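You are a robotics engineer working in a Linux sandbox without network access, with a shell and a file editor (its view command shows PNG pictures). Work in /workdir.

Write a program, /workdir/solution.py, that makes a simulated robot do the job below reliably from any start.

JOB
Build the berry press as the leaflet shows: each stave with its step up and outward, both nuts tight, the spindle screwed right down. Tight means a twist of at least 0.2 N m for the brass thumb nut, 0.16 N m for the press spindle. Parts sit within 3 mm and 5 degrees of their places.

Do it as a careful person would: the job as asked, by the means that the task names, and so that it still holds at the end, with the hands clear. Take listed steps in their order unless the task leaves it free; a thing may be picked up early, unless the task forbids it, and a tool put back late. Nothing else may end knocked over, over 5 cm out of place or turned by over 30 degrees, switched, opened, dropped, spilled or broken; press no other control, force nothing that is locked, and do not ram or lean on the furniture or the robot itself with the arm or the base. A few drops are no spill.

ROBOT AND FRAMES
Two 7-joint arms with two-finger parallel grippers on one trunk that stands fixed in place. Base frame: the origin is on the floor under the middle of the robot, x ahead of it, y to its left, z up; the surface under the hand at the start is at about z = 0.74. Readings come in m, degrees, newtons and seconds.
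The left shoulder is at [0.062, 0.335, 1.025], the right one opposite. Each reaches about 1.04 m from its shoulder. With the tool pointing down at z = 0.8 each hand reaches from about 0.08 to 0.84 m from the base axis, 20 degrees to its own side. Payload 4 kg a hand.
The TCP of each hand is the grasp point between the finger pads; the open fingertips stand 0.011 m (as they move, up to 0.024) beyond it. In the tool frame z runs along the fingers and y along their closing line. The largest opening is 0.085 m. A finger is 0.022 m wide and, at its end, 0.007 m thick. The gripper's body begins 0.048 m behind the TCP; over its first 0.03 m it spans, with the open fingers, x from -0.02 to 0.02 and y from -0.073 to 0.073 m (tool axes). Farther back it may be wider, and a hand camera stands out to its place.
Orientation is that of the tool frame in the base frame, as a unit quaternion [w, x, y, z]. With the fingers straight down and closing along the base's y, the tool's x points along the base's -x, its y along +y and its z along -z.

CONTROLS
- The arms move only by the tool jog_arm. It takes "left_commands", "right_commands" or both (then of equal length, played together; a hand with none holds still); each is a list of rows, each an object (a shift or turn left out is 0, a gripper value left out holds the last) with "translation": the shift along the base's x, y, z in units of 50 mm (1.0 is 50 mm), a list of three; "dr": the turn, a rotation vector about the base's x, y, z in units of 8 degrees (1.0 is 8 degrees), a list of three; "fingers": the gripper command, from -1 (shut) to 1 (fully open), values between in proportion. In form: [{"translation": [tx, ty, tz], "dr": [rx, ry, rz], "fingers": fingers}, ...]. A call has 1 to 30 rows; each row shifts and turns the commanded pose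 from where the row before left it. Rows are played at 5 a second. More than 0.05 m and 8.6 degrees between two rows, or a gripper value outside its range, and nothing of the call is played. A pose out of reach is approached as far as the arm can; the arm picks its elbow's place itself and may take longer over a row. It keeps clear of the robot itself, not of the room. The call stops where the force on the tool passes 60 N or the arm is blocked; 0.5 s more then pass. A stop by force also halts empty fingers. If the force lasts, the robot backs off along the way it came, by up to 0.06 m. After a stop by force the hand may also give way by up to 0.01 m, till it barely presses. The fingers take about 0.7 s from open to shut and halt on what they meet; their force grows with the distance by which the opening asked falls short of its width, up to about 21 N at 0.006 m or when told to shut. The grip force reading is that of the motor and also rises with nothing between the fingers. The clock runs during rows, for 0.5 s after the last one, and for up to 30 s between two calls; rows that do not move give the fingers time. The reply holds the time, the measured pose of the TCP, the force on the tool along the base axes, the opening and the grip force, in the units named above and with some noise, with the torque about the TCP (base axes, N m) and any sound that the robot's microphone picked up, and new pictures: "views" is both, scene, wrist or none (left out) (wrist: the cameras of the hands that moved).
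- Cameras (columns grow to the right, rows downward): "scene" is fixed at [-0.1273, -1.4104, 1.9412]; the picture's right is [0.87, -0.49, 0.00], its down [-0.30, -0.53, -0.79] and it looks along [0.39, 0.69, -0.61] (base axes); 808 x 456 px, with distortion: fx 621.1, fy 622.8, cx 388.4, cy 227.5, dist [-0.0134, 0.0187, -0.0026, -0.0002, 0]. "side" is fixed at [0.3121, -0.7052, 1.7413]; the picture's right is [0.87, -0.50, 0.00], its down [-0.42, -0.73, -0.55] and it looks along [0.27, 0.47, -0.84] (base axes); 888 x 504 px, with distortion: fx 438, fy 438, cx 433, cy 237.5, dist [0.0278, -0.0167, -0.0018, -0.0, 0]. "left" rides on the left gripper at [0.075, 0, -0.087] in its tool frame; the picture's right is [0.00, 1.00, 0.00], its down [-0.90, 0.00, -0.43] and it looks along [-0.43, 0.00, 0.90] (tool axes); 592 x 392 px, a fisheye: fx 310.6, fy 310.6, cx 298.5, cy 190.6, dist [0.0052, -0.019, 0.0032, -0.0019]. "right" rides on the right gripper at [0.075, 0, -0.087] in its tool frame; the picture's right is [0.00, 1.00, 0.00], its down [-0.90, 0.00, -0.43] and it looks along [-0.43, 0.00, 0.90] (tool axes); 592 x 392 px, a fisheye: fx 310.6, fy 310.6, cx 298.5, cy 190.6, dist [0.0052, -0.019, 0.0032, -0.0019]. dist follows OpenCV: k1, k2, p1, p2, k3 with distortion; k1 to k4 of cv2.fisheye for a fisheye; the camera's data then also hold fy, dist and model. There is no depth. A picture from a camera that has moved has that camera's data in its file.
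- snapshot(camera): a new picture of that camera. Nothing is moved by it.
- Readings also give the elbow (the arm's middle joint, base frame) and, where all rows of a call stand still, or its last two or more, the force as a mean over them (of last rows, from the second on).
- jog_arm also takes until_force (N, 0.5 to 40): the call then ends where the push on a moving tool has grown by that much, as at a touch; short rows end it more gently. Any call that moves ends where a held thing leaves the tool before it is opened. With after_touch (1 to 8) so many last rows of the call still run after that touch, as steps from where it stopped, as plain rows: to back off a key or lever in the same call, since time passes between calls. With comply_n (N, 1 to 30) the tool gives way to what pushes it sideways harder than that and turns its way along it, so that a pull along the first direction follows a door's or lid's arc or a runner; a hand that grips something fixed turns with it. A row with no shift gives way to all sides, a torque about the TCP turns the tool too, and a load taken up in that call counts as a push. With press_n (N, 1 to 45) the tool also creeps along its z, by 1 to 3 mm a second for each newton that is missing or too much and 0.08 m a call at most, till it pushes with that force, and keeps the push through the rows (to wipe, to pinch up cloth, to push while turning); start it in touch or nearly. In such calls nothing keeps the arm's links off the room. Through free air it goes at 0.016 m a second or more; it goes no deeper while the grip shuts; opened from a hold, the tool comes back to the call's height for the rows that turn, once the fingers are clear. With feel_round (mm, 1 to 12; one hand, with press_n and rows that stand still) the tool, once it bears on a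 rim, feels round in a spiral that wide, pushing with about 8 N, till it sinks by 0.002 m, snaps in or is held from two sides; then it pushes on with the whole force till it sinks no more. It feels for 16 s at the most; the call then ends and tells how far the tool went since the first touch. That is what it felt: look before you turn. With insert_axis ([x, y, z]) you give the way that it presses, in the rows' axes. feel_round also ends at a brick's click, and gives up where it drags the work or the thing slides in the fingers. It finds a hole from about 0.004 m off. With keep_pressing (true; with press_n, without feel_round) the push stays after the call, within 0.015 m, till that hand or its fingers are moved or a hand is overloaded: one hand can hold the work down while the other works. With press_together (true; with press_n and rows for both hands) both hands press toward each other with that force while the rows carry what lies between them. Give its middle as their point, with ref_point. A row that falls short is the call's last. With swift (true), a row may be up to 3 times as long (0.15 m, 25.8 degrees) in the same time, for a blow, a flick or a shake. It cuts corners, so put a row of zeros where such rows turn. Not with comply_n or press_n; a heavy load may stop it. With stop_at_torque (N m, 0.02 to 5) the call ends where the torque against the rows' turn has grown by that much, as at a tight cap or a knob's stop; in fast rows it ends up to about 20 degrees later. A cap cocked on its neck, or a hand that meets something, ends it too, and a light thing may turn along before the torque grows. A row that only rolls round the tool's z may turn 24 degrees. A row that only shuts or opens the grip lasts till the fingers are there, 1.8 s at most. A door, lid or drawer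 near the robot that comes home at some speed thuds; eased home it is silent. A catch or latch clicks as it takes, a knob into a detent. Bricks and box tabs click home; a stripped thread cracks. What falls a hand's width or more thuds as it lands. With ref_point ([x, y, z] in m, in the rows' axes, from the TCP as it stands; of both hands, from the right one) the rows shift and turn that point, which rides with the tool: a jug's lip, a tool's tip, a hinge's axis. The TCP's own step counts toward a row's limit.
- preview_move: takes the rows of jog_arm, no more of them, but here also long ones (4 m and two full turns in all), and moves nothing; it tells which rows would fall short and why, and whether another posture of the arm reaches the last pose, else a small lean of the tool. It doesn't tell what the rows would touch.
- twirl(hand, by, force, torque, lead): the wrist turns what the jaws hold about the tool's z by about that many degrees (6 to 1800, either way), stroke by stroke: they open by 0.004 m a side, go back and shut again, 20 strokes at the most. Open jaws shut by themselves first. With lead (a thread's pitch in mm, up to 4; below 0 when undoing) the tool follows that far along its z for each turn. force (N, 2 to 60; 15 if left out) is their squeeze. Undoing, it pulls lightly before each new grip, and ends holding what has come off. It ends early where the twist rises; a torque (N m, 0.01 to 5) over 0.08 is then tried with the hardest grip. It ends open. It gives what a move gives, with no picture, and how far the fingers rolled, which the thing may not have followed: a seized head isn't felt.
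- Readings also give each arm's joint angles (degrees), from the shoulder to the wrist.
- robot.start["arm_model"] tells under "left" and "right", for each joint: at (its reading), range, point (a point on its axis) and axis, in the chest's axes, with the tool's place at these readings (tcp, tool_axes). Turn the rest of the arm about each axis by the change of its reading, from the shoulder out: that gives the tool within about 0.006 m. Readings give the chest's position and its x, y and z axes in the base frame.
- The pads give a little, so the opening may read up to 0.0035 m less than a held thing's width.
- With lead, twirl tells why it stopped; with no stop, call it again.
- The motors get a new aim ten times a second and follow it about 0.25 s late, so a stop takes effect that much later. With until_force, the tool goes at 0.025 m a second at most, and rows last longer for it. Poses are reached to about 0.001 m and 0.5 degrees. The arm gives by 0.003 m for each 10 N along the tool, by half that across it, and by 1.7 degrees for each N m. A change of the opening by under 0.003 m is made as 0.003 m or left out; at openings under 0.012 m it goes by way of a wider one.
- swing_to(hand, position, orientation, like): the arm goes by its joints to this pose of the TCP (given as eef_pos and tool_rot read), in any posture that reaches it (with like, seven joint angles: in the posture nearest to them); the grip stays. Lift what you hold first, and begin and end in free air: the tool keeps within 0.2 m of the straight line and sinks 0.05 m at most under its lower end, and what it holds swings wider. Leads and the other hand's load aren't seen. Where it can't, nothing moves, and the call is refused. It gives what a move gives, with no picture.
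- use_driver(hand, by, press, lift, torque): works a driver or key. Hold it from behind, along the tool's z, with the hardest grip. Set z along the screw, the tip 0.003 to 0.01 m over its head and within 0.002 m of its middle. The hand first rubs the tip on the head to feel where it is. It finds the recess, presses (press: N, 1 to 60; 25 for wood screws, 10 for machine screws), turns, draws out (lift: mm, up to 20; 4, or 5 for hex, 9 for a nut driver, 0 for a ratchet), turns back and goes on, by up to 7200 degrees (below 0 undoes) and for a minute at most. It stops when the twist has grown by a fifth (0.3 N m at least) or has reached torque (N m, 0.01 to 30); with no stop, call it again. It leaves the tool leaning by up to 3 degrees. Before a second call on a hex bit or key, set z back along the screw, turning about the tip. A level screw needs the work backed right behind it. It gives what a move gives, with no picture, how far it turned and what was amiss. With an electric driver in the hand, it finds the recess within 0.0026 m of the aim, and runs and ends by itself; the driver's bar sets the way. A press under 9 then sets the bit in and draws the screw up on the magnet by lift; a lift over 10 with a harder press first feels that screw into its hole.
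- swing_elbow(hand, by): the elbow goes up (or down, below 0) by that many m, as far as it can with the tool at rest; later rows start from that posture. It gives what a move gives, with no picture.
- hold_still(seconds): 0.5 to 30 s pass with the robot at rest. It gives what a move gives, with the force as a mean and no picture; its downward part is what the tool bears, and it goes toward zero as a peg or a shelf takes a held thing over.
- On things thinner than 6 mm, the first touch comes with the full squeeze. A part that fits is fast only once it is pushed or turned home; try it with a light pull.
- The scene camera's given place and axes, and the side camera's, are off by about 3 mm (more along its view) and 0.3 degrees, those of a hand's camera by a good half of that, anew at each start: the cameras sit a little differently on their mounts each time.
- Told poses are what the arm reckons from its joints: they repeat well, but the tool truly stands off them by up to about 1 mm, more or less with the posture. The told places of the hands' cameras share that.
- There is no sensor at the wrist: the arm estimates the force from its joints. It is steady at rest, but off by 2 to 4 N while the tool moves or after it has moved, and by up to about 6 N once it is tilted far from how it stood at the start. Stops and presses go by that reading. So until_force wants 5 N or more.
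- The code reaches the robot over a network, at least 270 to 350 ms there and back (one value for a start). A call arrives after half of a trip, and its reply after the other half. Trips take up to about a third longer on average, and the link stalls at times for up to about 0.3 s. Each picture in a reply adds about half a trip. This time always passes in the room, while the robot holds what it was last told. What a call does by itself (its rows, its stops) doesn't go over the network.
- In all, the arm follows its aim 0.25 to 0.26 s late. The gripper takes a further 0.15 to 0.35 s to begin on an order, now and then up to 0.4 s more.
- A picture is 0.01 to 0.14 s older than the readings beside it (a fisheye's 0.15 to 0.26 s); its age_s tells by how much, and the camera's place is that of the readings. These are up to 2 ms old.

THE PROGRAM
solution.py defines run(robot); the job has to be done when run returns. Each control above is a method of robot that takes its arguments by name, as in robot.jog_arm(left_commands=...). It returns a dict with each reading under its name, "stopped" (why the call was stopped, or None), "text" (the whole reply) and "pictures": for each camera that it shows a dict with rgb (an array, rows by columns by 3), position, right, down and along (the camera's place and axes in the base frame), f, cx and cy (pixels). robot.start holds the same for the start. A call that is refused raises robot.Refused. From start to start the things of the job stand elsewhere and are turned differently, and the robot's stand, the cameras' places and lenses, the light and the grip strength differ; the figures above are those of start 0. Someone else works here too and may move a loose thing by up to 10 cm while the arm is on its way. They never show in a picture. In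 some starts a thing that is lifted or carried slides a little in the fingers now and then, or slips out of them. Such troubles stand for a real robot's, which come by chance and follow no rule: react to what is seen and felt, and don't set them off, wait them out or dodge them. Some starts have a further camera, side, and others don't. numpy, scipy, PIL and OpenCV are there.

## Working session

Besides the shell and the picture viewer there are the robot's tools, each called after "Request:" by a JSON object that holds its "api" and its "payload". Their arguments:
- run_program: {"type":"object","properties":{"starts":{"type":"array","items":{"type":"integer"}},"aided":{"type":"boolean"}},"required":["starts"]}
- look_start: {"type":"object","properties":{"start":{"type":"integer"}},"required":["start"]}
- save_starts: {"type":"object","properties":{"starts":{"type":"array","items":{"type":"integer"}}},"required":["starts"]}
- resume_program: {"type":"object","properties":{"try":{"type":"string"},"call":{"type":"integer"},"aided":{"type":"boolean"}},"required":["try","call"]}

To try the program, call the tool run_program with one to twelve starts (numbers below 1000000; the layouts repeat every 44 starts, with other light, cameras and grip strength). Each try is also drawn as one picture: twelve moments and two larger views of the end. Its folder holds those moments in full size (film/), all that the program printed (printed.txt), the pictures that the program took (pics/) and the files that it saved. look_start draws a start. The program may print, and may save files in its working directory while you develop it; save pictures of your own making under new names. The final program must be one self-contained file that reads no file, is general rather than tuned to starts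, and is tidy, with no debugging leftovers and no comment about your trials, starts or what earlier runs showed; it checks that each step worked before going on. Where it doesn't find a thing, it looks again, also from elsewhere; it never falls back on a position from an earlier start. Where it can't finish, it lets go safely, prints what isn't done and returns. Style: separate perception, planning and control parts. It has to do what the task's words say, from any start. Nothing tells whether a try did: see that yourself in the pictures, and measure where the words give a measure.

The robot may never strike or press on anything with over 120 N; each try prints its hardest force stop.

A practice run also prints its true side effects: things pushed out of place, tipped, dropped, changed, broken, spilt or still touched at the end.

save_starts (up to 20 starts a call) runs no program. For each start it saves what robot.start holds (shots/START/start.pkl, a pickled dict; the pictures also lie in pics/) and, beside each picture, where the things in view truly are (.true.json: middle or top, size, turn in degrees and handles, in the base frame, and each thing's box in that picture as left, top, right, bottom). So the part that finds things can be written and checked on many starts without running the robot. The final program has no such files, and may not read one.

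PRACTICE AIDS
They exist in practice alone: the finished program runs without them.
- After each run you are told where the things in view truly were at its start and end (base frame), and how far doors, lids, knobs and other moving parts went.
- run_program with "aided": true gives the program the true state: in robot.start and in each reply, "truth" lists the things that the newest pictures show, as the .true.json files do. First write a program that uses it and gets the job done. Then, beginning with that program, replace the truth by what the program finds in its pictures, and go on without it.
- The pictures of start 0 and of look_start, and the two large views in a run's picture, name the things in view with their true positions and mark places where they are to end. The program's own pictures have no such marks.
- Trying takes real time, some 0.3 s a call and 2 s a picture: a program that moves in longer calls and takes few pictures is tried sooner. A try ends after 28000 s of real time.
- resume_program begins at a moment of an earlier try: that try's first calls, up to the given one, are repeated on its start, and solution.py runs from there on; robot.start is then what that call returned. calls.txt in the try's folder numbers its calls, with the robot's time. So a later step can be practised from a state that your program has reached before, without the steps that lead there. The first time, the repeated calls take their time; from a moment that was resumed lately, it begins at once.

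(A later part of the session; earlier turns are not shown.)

```bash
cd /workdir; wc -l src/*; cat mk.sh; cat dev/h/verify.py; cat dev/h/drops.py
```

```text
   272 src/a_geometry.py
   135 src/b_shapes.py
   312 src/c_vision.py
   540 src/d_scene.py
   526 src/e_planning.py
   189 src/f_control.py
   360 src/g_skills.py
   395 src/h_job.py
  2729 total
#!/bin/bash
# usage: mk.sh [RUN:START step] [LAST]
cd /workdir; : > /tmp/opt.py
if [ -n "$1" ] && [ "$1" != "-" ]; then d=$(printf %03d ${1%:*})_start${1#*:}; echo "RESUME=('$d','$2')" >> /tmp/opt.py; echo $d $(grep -h "saved $2 " runs/$d/log.txt | tail -1); fi
[ -n "$3" ] && echo "LAST=$3" >> /tmp/opt.py
python3 build.py dev/dbg.py dev/h/common.py dev/h/full.py /tmp/opt.py $EXTRA; python3 -m pyflakes dev/core.py 2>/dev/null
def _tx(r):
    t=r['text']; return (r['stopped'] or '')[:50]+' | '+' / '.join(l for l in t.split('\n') if l and not l.startswith(('left_','right_','chest','clock')))[:260]
def verify(job):
    for n,rod in enumerate(RODS):
        axis=job.scene["base"].pose@rod
        name=min(NUTS,key=lambda n:gap(job.scene[n].pose,axis)); nut=job.scene[name]
        hand=job.use(min(SHOULDER,key=lambda side:gap(frame(SHOULDER[side]),axis)))
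        grip=Grip((0,0,0.003),0,azimuth(hand.side,place_of(axis)),0,0.026,0.012)
        job.adjust(hand,grip.opening)
        pose=frame(place_of(nut.pose))@grip.pose
        job.travel(hand,raised(pose,0.03))
        def to():
            hand.aim=hand.pose; hand.roll(hand.reading("joint angles")[6]*(-1 if hand.side=="left" else 1),20); hand.move(pose,pace=0.01); hand.settle(pose)
        hand.move(pose,pace=0.01); hand.settle(pose)
        if n==0:
            hand.set_opening(0); y0=yaw_of(hand.pose); s=hand.roll(30,2,stop_at_torque=0.25); log('VERIFY roll',n,s,'%.1f'%wrap(y0-yaw_of(hand.pose)),[_ts(hand) for _ in range(3)]); hand.set_opening(grip.opening); log('VERIFY free',[_ts(hand) for _ in range(3)]); to()
            r=job.link.call('twirl',hand=hand.side,by=90.,lead=1.25,torque=0.25); log('VERIFY fwd',n,0.25,_tx(r)); to()
        for T in (0.15,0.22,0.3,0.4,0.55):
            r=job.link.call('twirl',hand=hand.side,by=-60.,lead=-1.25,torque=T); log('VERIFY undo',n,T,_tx(r),hand.opening)
            hand.aim=hand.pose; hand.set_opening(grip.opening); to()
            if 'torque asked' not in (r['stopped'] or ''): break
        hand.move(raised(hand.aim,HOVER),pace=STEADY)
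_js2=Job.steps
def _vsteps(self):
    def go():
        try: verify(self)
        except Exception: log('VERIFY failed',traceback.format_exc()[-400:])
    return _js2(self)+[('verify',go)]
Job.steps=_vsteps
_lc=Link.call
def _call2(self,control,**k):
    r=_lc(self,control,**k)
    if control=='twirl' and r['stopped']: log('TWIRLTEXT',_tx(r))
    return r
Link.call=_call2
import random
RATE=globals().get('RATE',0.15); _R=[None]
_co=Worker.close_on
def close_on(self,hand,name,grip):
    _co(self,hand,name,grip)
    if _R[0] is None: _R[0]=random.Random(int(1e4*self.link.robot.start['left_eef_pos'][0])+CALLS[0]+globals().get('SEED',0))
    r=_R[0]; rate=RATE*(0.6 if 'stave' in name else 1.4)
    hand.doom=(r.uniform(0.01,0.03) if r.random()<0.2 else r.uniform(0.03,0.45)) if r.random()<rate else None
Worker.close_on=close_on
_fo=Hand.follow
def follow(self,poses,**o):
    if not self.load or getattr(self,'doom',None) is None or o: return _fo(self,poses,**o)
    d=np.cumsum([np.linalg.norm(place_of(b)-place_of(a)) for a,b in zip([self.aim,*poses],poses)])
    if not len(d) or d[-1]<self.doom:
        self.doom-=d[-1] if len(d) else 0; return _fo(self,poses,**o)
    k=int(np.argmax(d>=self.doom)); self.doom=None
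    if k>25: _fo(self,poses[:k-5]); poses=poses[k-5:]; k=5
    rows,end=rows_along(self.aim,poses[:k+1])
    for r in rows[max(0,k-1):]: r.update(finger_row(min(0.085,self.opening+0.012)))
    r=self.play(rows); self.aim=self.pose
    log('DROP',self.load_name,ps(self.carried.pose),r['stopped'])
    self.rest(3); self.set_opening(0)
    return 'dropped it (harness)'
Hand.follow=follow
```

```bash
cd /workdir; cat src/h_job.py
```

```text
# =====================================================================================
# The job
# =====================================================================================

ATTEMPTS = 12
# A computation can fail on pictures that show nothing usable; that is a mishap like any other.
MISHAPS = (Trouble, ValueError, IndexError, cv2.error)
REAR_SLOTS, FRONT_SLOTS = (3, 4, 5, 6, 7), (8, 9, 0, 1, 2)
NUT_SEAT = BASE_TOP + POST_HEIGHT + BEAM_HEIGHT
SPINDLE_SEAT = BASE_TOP + PAN_PLATE + STAMP_HEIGHT
NUT_TORQUE, SPINDLE_TORQUE = 0.33, 0.22
# How far a tall part may have slid in the fingers unseen.
SLIDE = 0.022


class Job(Worker):
    """The leaflet's steps. Each can be taken again after a mishap."""

    def steps(self):
        def centring(*names):
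            return [(f"centring the {name}", functools.partial(self.centre, name)) for name in names]

        return [("finding the parts", self.find_parts),
                ("placing the base", self.place_base),
                ("the pan", self.fit_pan),
                ("checking the cameras", self.check_cameras),
                *((f"the stave in slot {k + 1}", functools.partial(self.fit_stave, k)) for k in REAR_SLOTS + FRONT_SLOTS),
                ("the hoop", self.fit_hoop),
                *centring("pan", "hoop"),
                ("the stamp", self.fit_stamp),
                *centring("stamp"),
                *((f"post {k + 1}", functools.partial(self.fit_post, rod)) for k, rod in enumerate(RODS)),
                ("checking the basket", self.check_basket),
                ("the beam", self.fit_beam),
                *((f"{verb} nut {k + 1}", functools.partial(step, rod)) for k, rod in enumerate(RODS)
                  for verb, step in (("starting", self.start_nut), ("tightening", self.tighten_nut))),
                ("starting the spindle", self.start_spindle),
                ("screwing the spindle down", self.screw_spindle)]

    def persist(self, step):
        """Takes a step; after a mishap it sorts things out and tries again."""
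        self.tried_grips = []
        for attempt in range(ATTEMPTS):
            try:
                if attempt:
                    self.clear_hands()
                    self.survey()
                return step()
            except MISHAPS as trouble:
                print(f"Trouble: {trouble}.")
        raise Trouble(f"it failed {ATTEMPTS} times")

    # ---- What the steps share

    def nearest(self, names):
        """Of these parts, the one whose fitting was begun, or else the loose one that is nearest to a shoulder."""
        if self.scene.handled in set(names) - self.scene.fitted:
            return self.scene.handled
        loose = [name for name in names if name in self.scene.things and name not in self.scene.fitted]
        if not loose:
            raise Trouble(f"no loose {kind_of(names[0])} has been found")
        return min(loose, key=lambda name: min(gap(self.scene[name].pose, frame(place)) for place in SHOULDER.values()))

    def obtain(self, name, reference, place, rise, turn=0.0):
        """Gets a part into the hand that can bring it to `place`, which is given in the frame of
        the thing `reference`. Gives that hand, and the place turned so that it suits the grip."""
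        places = turns_of(place, kind_of(name))
        for _ in range(6):
            points = self.scene.obstacles(name)
            goals = [self.scene[reference].pose @ place for place in places]

            def placing(side, grip):
                return choose_goal(side, grip, goals, rise, points, turn=turn)

            side, grip = choose_grip(self.scene[name], fitting_grips(kind_of(name)), points,
                                     lambda s, g: placing(s, g)[1], self.tried_grips)
            if side is not None:
                hand, index = self.use(side), placing(side, grip)[0]
                if kind_of(name) != "stave":
                    self.measure(reference, self.look_round(hand, self.sighting_point(reference, goals[index])))
                self.take(hand, name, grip)
                return hand, places[index]
            self.set_aside(name)
        raise Trouble(f"no hand can bring the {name} to its place")

    def sighting_point(self, reference, goal):
        height = {"base": ROD_TOP - 0.05, "pan": PAN_PLATE, "beam": BEAM_HEIGHT}[reference]
        return np.array([*goal[:2, 3], self.scene[reference].pose[2, 3] + height])

    def line_up(self, hand, reference, place, height):
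        """Looks from this height over a place at the load and at what it goes on. Gives the load's goal."""
        goal = self.scene[reference].pose @ place
        self.travel(hand, raised(hand.pose_for(goal), height))
        view = hand.look()
        self.measure_load(hand, [view])
        fit = locate(self.scene[reference], [view], [*self.scene.others(reference), hand.carried])
        if fit.count >= 30 and (fit.support < 0.25 or gap(fit.pose, self.scene[reference].pose) > 0.01):
            raise Trouble(f"the {reference} is not seen where it was")
        return goal

    def insert(self, name, reference, place, entry, slack=0.003):
        """Fits a part that has to find its way in at the height `entry` over its place. Gives the hand."""
        hand, place = self.obtain(name, reference, place, entry + 0.016)
        goal = self.seat(hand, lambda: self.line_up(hand, reference, place, entry + 0.016), entry, max(entry - 0.008, entry / 2))
        self.bottom_out(hand, goal, slack)
        self.leave(hand, goal)
        return hand

    def leave(self, hand, goal):
        """Lets go of a part in its place and checks that it stays there."""
        name = hand.load_name
        self.let_go(hand, goal, HOVER)
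        if presence(self.scene[name], [hand.look()], self.scene.others(name)) < 0.25:
            raise Trouble(f"the {name} did not stay in its place")
        self.scene.fitted.add(name)

    def drop_in(self, hand, goal, spots):
        """Lets a part slide down the last of the way by itself. Looks from two sides whether it has,
        and rubs on the highest of these spots on it if it has not."""
        name, height = hand.load_name, hand.carried.pose[2, 3] - goal[2, 3]
        self.let_go(hand, goal, HOVER)
        for _ in range(4):
            views = self.look_round(hand, apply(goal, spots).mean(axis=0))
            fit = locate_hanging(self.scene[name], views, self.scene.others(name), height)
            if not fit.good(0.35):
                raise Trouble(f"the {name} did not stay in its place")
            tops = apply(fit.pose, spots)
            over = tops[:, 2] - apply(goal, spots)[:, 2]
            if over.mean() < 0.005:
                self.scene.fitted.add(name)
                return
            self.rub_on(hand, tops[over.argmax()])
        self.scene[name].pose = fit.pose
        raise Trouble(f"the {name} does not go all the way down")

    # ---- The steps

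    def find_parts(self):
        if not self.surveys:
            for hand in self.hands.values():
                self.swing_clear(hand)
            self.survey()
        missing = [name for name in ("base", "leaflet", *LOOSE) if name not in self.scene.things and name != "block"]
        if missing and self.surveys < 3:
            raise Trouble(f"not seen: {', '.join(missing)}")
        near, far = sorted(SHOULDER, key=lambda side: gap(frame(SHOULDER[side]), self.scene["pan"].pose))
        self.calibrate(self.use(near))
        with contextlib.suppress(Trouble):
            self.calibrate(self.use(far))
        rack = self.scene["rack"]
        fit = locate_rack(rack, self.look_about(apply(rack.pose, (0, 0, STAVE_STEP))))
        if not fit.good(0.35):
            raise Trouble("the rack is not seen where it was")
        self.scene.put("rack", fit.pose)

    def place_base(self):
        """Brings the base to where both hands can reach all of the press."""
        base = self.scene["base"]
        self.measure("base", self.look_round(self.use("left"), apply(base.pose, (0, 0, 0.1)), 0.3))
        site, names = choose_site(self.scene)
        if site is not base.pose:
            kept_clear = np.vstack([base.at(blend(base.pose, site, share)).surface() for share in (0.5, 1)])
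            for name in names:
                self.set_aside(name, kept_clear)
            self.carry_base(site)

    def fit_pan(self):
        self.insert("pan", "base", ON_BASE, PIN_HEIGHT)

    def check_cameras(self):
        for side in SHOULDER:
            self.calibrate(self.use(side))

    def fit_stave(self, slot):
        hand, place = self.obtain(self.nearest(STAVES), "pan", PAN_SLOTS[slot], 0.1)
        pan = self.scene["pan"]

        def line_up():
            goal = pan.pose @ place
            lookout = raised(hand.pose_for(goal), STAVE_LENGTH + 0.012)
            self.travel(hand, shifted(lookout, (place_of(pan.pose) - place_of(goal) + 0.02 * lookout[:3, 0]) * (1, 1, 0)))
            view = hand.look()
            self.measure_load(hand, [view])
            if abs(apply(hand.load.pose, (TAB_MIDDLE, 0, STAVE_STEP))[1]) > 0.0027:
                hand.load.pose = hand.load.pose @ frame(yaw=180)
                raise Trouble("the stave is the wrong way round in the fingers")
            self.measure("pan", [view])
            goal = pan.pose @ place
            hand.move(raised(hand.pose_for(goal), STAVE_LENGTH + 0.008), raised(hand.pose_for(goal), 0.03), pace=STEADY)
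            return goal

        goal = self.seat(hand, line_up, PAN_PLATE - SLOT_FLOOR, 0.012)
        self.bottom_out(hand, goal, 0.008)
        self.leave(hand, goal)

    def fit_hoop(self):
        """The inner finger stops on the staves' tops; from there the hoop slides down onto their steps."""
        lift = 0.014
        hand, place = self.obtain("hoop", "pan", frame((0, 0, SLOT_FLOOR + STAVE_STEP + lift)), 0.03)
        goal = self.seat(hand, lambda: self.line_up(hand, "pan", place, 0.03), STAVE_LENGTH - STAVE_STEP - lift, 0.002)
        self.drop_in(hand, raised(goal, -lift), ring(HOOP_RADIUS + 0.005, HOOP_HEIGHT, 10))

    def fit_stamp(self):
        self.insert("stamp", "pan", frame((0, 0, PAN_PLATE)), SLOT_FLOOR + STAVE_LENGTH - PAN_PLATE, SLIDE)

    def fit_post(self, rod):
        self.insert(self.nearest(POSTS), "base", ON_BASE @ rod, ROD_TOP - BASE_TOP, SLIDE)

    def middle_for(self, name):
        """The pose of the pan, the hoop or the stamp in the middle of the base, and how far it is from there."""
        part, base, marks = self.scene[name], self.scene["base"], ring(SLOT_RADIUS, 0, 10)
        goal = frame((*base.pose[:2, 3], part.pose[2, 3]), yaw_of((base if name == "pan" else part).pose))
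        return goal, np.linalg.norm(apply(goal, marks) - apply(part.pose, marks), axis=1).max()

    def look_at_basket(self, hand, *names):
        views = self.look_round(hand, apply(self.scene["base"].pose, (0, 0, 0.1)), 0.23)
        for name in ("base", *names):
            self.measure(name, views)

    def centre(self, name):
        """The pan has play between its pins, and so have the hoop and the stamp on it. Slides one to the base's middle."""
        part = self.scene[name]
        part.pose = frame(place_of(part.pose), yaw_of(self.scene["pan"].pose))
        for allowed in (0.001, 0.0012, 0.0015, 0.002, 0.003):
            side, grip = choose_grip(part, sliding_grips(name), self.scene.obstacles(name), lambda s, g: 0, self.tried_grips)
            hand = self.use(side or "left")
            self.look_at_basket(hand, name)
            goal, way = self.middle_for(name)
            if way < allowed:
                return
            if side is not None:
                self.slide(hand, name, grip, goal)
        raise Trouble(f"the {name} is off the middle of the base")

    def check_basket(self):
        """Before the beam covers it, the basket is centred anew if anything has pushed it."""
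        names = ("pan", "hoop", "stamp")
        self.look_at_basket(self.use("left"), *names)
        if max(self.middle_for(name)[1] for name in names) > 0.0017:
            for name in names:
                self.centre(name)

    def fit_beam(self):
        """The beam tips in the fingers where a rod misses its hole; that end is then tried round about."""
        entry = ROD_TOP - BASE_TOP - POST_HEIGHT
        hand, place = self.obtain("beam", "base", ON_BASE @ frame((0, 0, POST_HEIGHT), 90), entry + 0.016)
        goal = self.line_up(hand, "base", place, entry + 0.016)
        tries = np.zeros(2, int)
        while tries.max() < len(SEARCH):
            ends = apply(goal, BEAM_HOLES) + 0.0012 * SEARCH[tries]
            hover = raised(hand.pose_for(frame(ends.mean(axis=0), bearing(ends[1] - ends[0]))), entry + 0.003)
            hand.move(raised(hover, 0.003), hover, pace=0.01)
            hand.settle(hover, place_of(hand.load.pose), 0.0006, ROD_Y)
            self.measure_load(hand, [hand.look()])
            before = hand.load.pose
            hand.touch(-0.009 * UP)
            stopped = hand.carried.pose[2, 3] - goal[2, 3] > entry - 0.004
            self.measure_load(hand, [hand.look()])
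            risen = apply(hand.carried.pose, BEAM_HOLES)[:, 2] - apply(hand.pose @ before, BEAM_HOLES)[:, 2]
            caught = risen - risen[::-1] > 0.0045
            if not (stopped or caught.any()):
                hand.touch(-0.007 * UP)
                return self.drop_in(hand, goal, 0.7 * BEAM_HOLES + BEAM_HEIGHT * UP)
            tries += caught if caught.any() else 1
            hand.move(raised(hand.aim, 0.016), pace=SLOW)
        raise Trouble("the beam does not go onto the rods")

    def measure_on_thread(self, hand, name):
        """Corrects the height and turn of a nut or the spindle. Gives its height over the table."""
        thing = self.scene[name]
        fit = locate_on_axis(thing, [hand.look()])
        if not fit.good(0.3):
            raise Trouble(f"the {name} is not seen on its thread")
        thing.pose = frame((*thing.pose[:2, 3], fit.pose[2, 3]), yaw_of(fit.pose))
        return thing.pose[2, 3] - TABLE_Z

    def start_nut(self, rod):
        """Slips a nut over a rod's end, down to where its thread begins."""
        entry = ROD_TOP - THREAD_TOP
        name = self.nearest(NUTS)
        hand, place = self.obtain(name, "base", rod @ frame((0, 0, THREAD_TOP)), entry + 0.03)
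        goal = self.seat(hand, lambda: self.line_up(hand, "base", place, entry + 0.025), entry, entry / 2, 0.0007)
        self.bottom_out(hand, goal)
        self.let_go(hand, goal, 0)
        self.measure_on_thread(hand, name)
        self.scene.fitted.add(name)

    def tighten_nut(self, rod):
        axis = self.scene["base"].pose @ rod
        name = min((nut for nut in NUTS if nut in self.scene.fitted), key=lambda nut: gap(self.scene[nut].pose, axis))
        nut = self.scene[name]
        hand = self.use(min(SHOULDER, key=lambda side: gap(self.hands[side].aim, axis) + 0.1 * gap(frame(SHOULDER[side]), axis)))
        grip = Grip((0, 0, 0.003), 0, azimuth(hand.side, place_of(axis)), 0, 0.026, 0.012)
        hand.set_opening(grip.opening)
        self.travel(hand, raised(frame(place_of(nut.pose)) @ grip.pose, 0.03))
        for _ in range(16):
            height = self.measure_on_thread(hand, name)
            pose = frame(place_of(nut.pose)) @ grip.pose
            hand.move(pose, pace=0.01)
            hand.settle(pose)
            tight = hand.twirl(360 * max(1.0, min(2.5, (height - NUT_SEAT) / NUT_PITCH)), NUT_PITCH, NUT_TORQUE)
            if tight and self.measure_on_thread(hand, name) < NUT_SEAT + 0.004:
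                hand.move(raised(hand.aim, HOVER), pace=STEADY)
                return
        raise Trouble(f"the {name} does not get tight")

    def start_spindle(self):
        """Sets the spindle into the bush and turns it till a light pull shows that the thread has caught."""
        turn = -24
        hand, place = self.obtain("spindle", "beam", frame((0, 0, BEAM_HEIGHT)), 0.03, turn)
        goal = self.line_up(hand, "beam", place, 0.03)
        helper = self.partner(hand)
        helper.set_opening(MAX_OPENING)
        side_view = choose_side_view(helper.side, place_of(goal) + 0.02 * UP, yaw_of(goal), helper.body,
                                     self.surroundings(helper), [gripper(hand.pose_for(goal), hand.opening)])
        if side_view is not None:
            self.travel(helper, side_view)

        def looks():
            return [hand.look(), *([helper.look()] if side_view is not None else [])]

        for offset in SEARCH[:10]:
            hand.move(raised(hand.pose_for(goal), 0.008), pace=0.01)
            self.measure_load(hand, looks())
            hover = raised(hand.pose_for(shifted(goal, 0.0013 * offset)), 0.003)
            hand.move(hover, pace=SLOW)
            hand.settle(hover, place_of(hand.load.pose), 0.0003)
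            hand.touch(-0.012 * UP)
            axis = frame(place_of(hand.carried.pose))
            hand.follow([axis @ frame(yaw=turn * share) @ inverse(axis) @ hand.aim for share in (0.25, 0.5, 0.75, 1)])
            low = hand.pose
            hand.go(raised(hand.aim, 0.007), pace=CREEP)
            hand.rest()
            held_back = hand.pose[2, 3] - low[2, 3] < 0.005
            if not held_back:
                self.measure_load(hand, looks())
            if held_back or hand.carried.pose[2, 3] < goal[2, 3] + 0.001:
                hand.go(raised(hand.aim, -0.007), pace=SLOW, until_force=15)
                self.let_go(hand, frame(place_of(goal) - 0.0015 * UP, yaw_of(hand.carried.pose)), HOVER)
                self.scene.fitted.add("spindle")
                return
        raise Trouble("the spindle's thread does not catch")

    def screw_spindle(self):
        """Turns the spindle by the ends of its bar, half a turn at a time and gently for the last of the way."""
        spindle = self.scene["spindle"]
        hand = self.use(min(SHOULDER, key=lambda side: gap(frame(SHOULDER[side]), spindle.pose)))
        grip = Grip((0, 0, BAR_Z), 0.009, 0, 0, BAR_LENGTH, 0.015)
        middle = azimuth(hand.side, place_of(spindle.pose))

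        def wound_back():
            return frame(place_of(spindle.pose), middle + 20 + wrap(yaw_of(spindle.pose) - middle - 20, 180)) @ grip.pose

        self.adjust(hand, grip.opening)
        self.travel(hand, raised(wound_back(), 0.035))
        for _ in range(30):
            way = self.measure_on_thread(hand, "spindle") - SPINDLE_SEAT
            hand.move(wound_back(), pace=0.01)
            hand.settle(wound_back(), tolerance=0.0006)
            hand.set_opening(0)
            if not hand.spans(BAR_LENGTH):
                hand.set_opening(grip.opening)
                raise Trouble("the fingers did not get hold of the spindle's bar")
            start, stroke = hand.pose, wrap(yaw_of(hand.aim) - middle) + 90
            brisk = np.clip(360 * (way - 0.002) / SPINDLE_PITCH, 0, stroke)
            stopped = (hand.roll(brisk, 20, SPINDLE_PITCH, stop_at_torque=0.45)
                       or hand.roll(stroke - brisk, 2, SPINDLE_PITCH, stop_at_torque=SPINDLE_TORQUE))
            twist = 0.0
            if stopped:
                hand.roll(4, 1)
                twist = hand.twist()
            rolled = (yaw_of(start) - yaw_of(hand.pose) + 20) % 360 - 20
            spindle.pose = spindle.pose @ frame((0, 0, -SPINDLE_PITCH * rolled / 360), -rolled)
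            hand.set_opening(grip.opening)
            if stopped and twist - hand.twist() > 0.25 and self.measure_on_thread(hand, "spindle") < SPINDLE_SEAT + 0.002:
                hand.move(raised(hand.aim, 0.04), pace=STEADY)
                return
        raise Trouble("the spindle does not get tight")


def run(robot):
    job = Job(robot)
    steps_left = job.steps()
    try:
        while steps_left:
            job.persist(steps_left[0][1])
            steps_left.pop(0)
        print("The press is built.")
    except Trouble as trouble:
        print(f"Giving up, as {trouble}. Not done: {', '.join(title for title, _ in steps_left)}.")
    for _ in range(3):
        with contextlib.suppress(*MISHAPS):
            return job.clear_hands()
```

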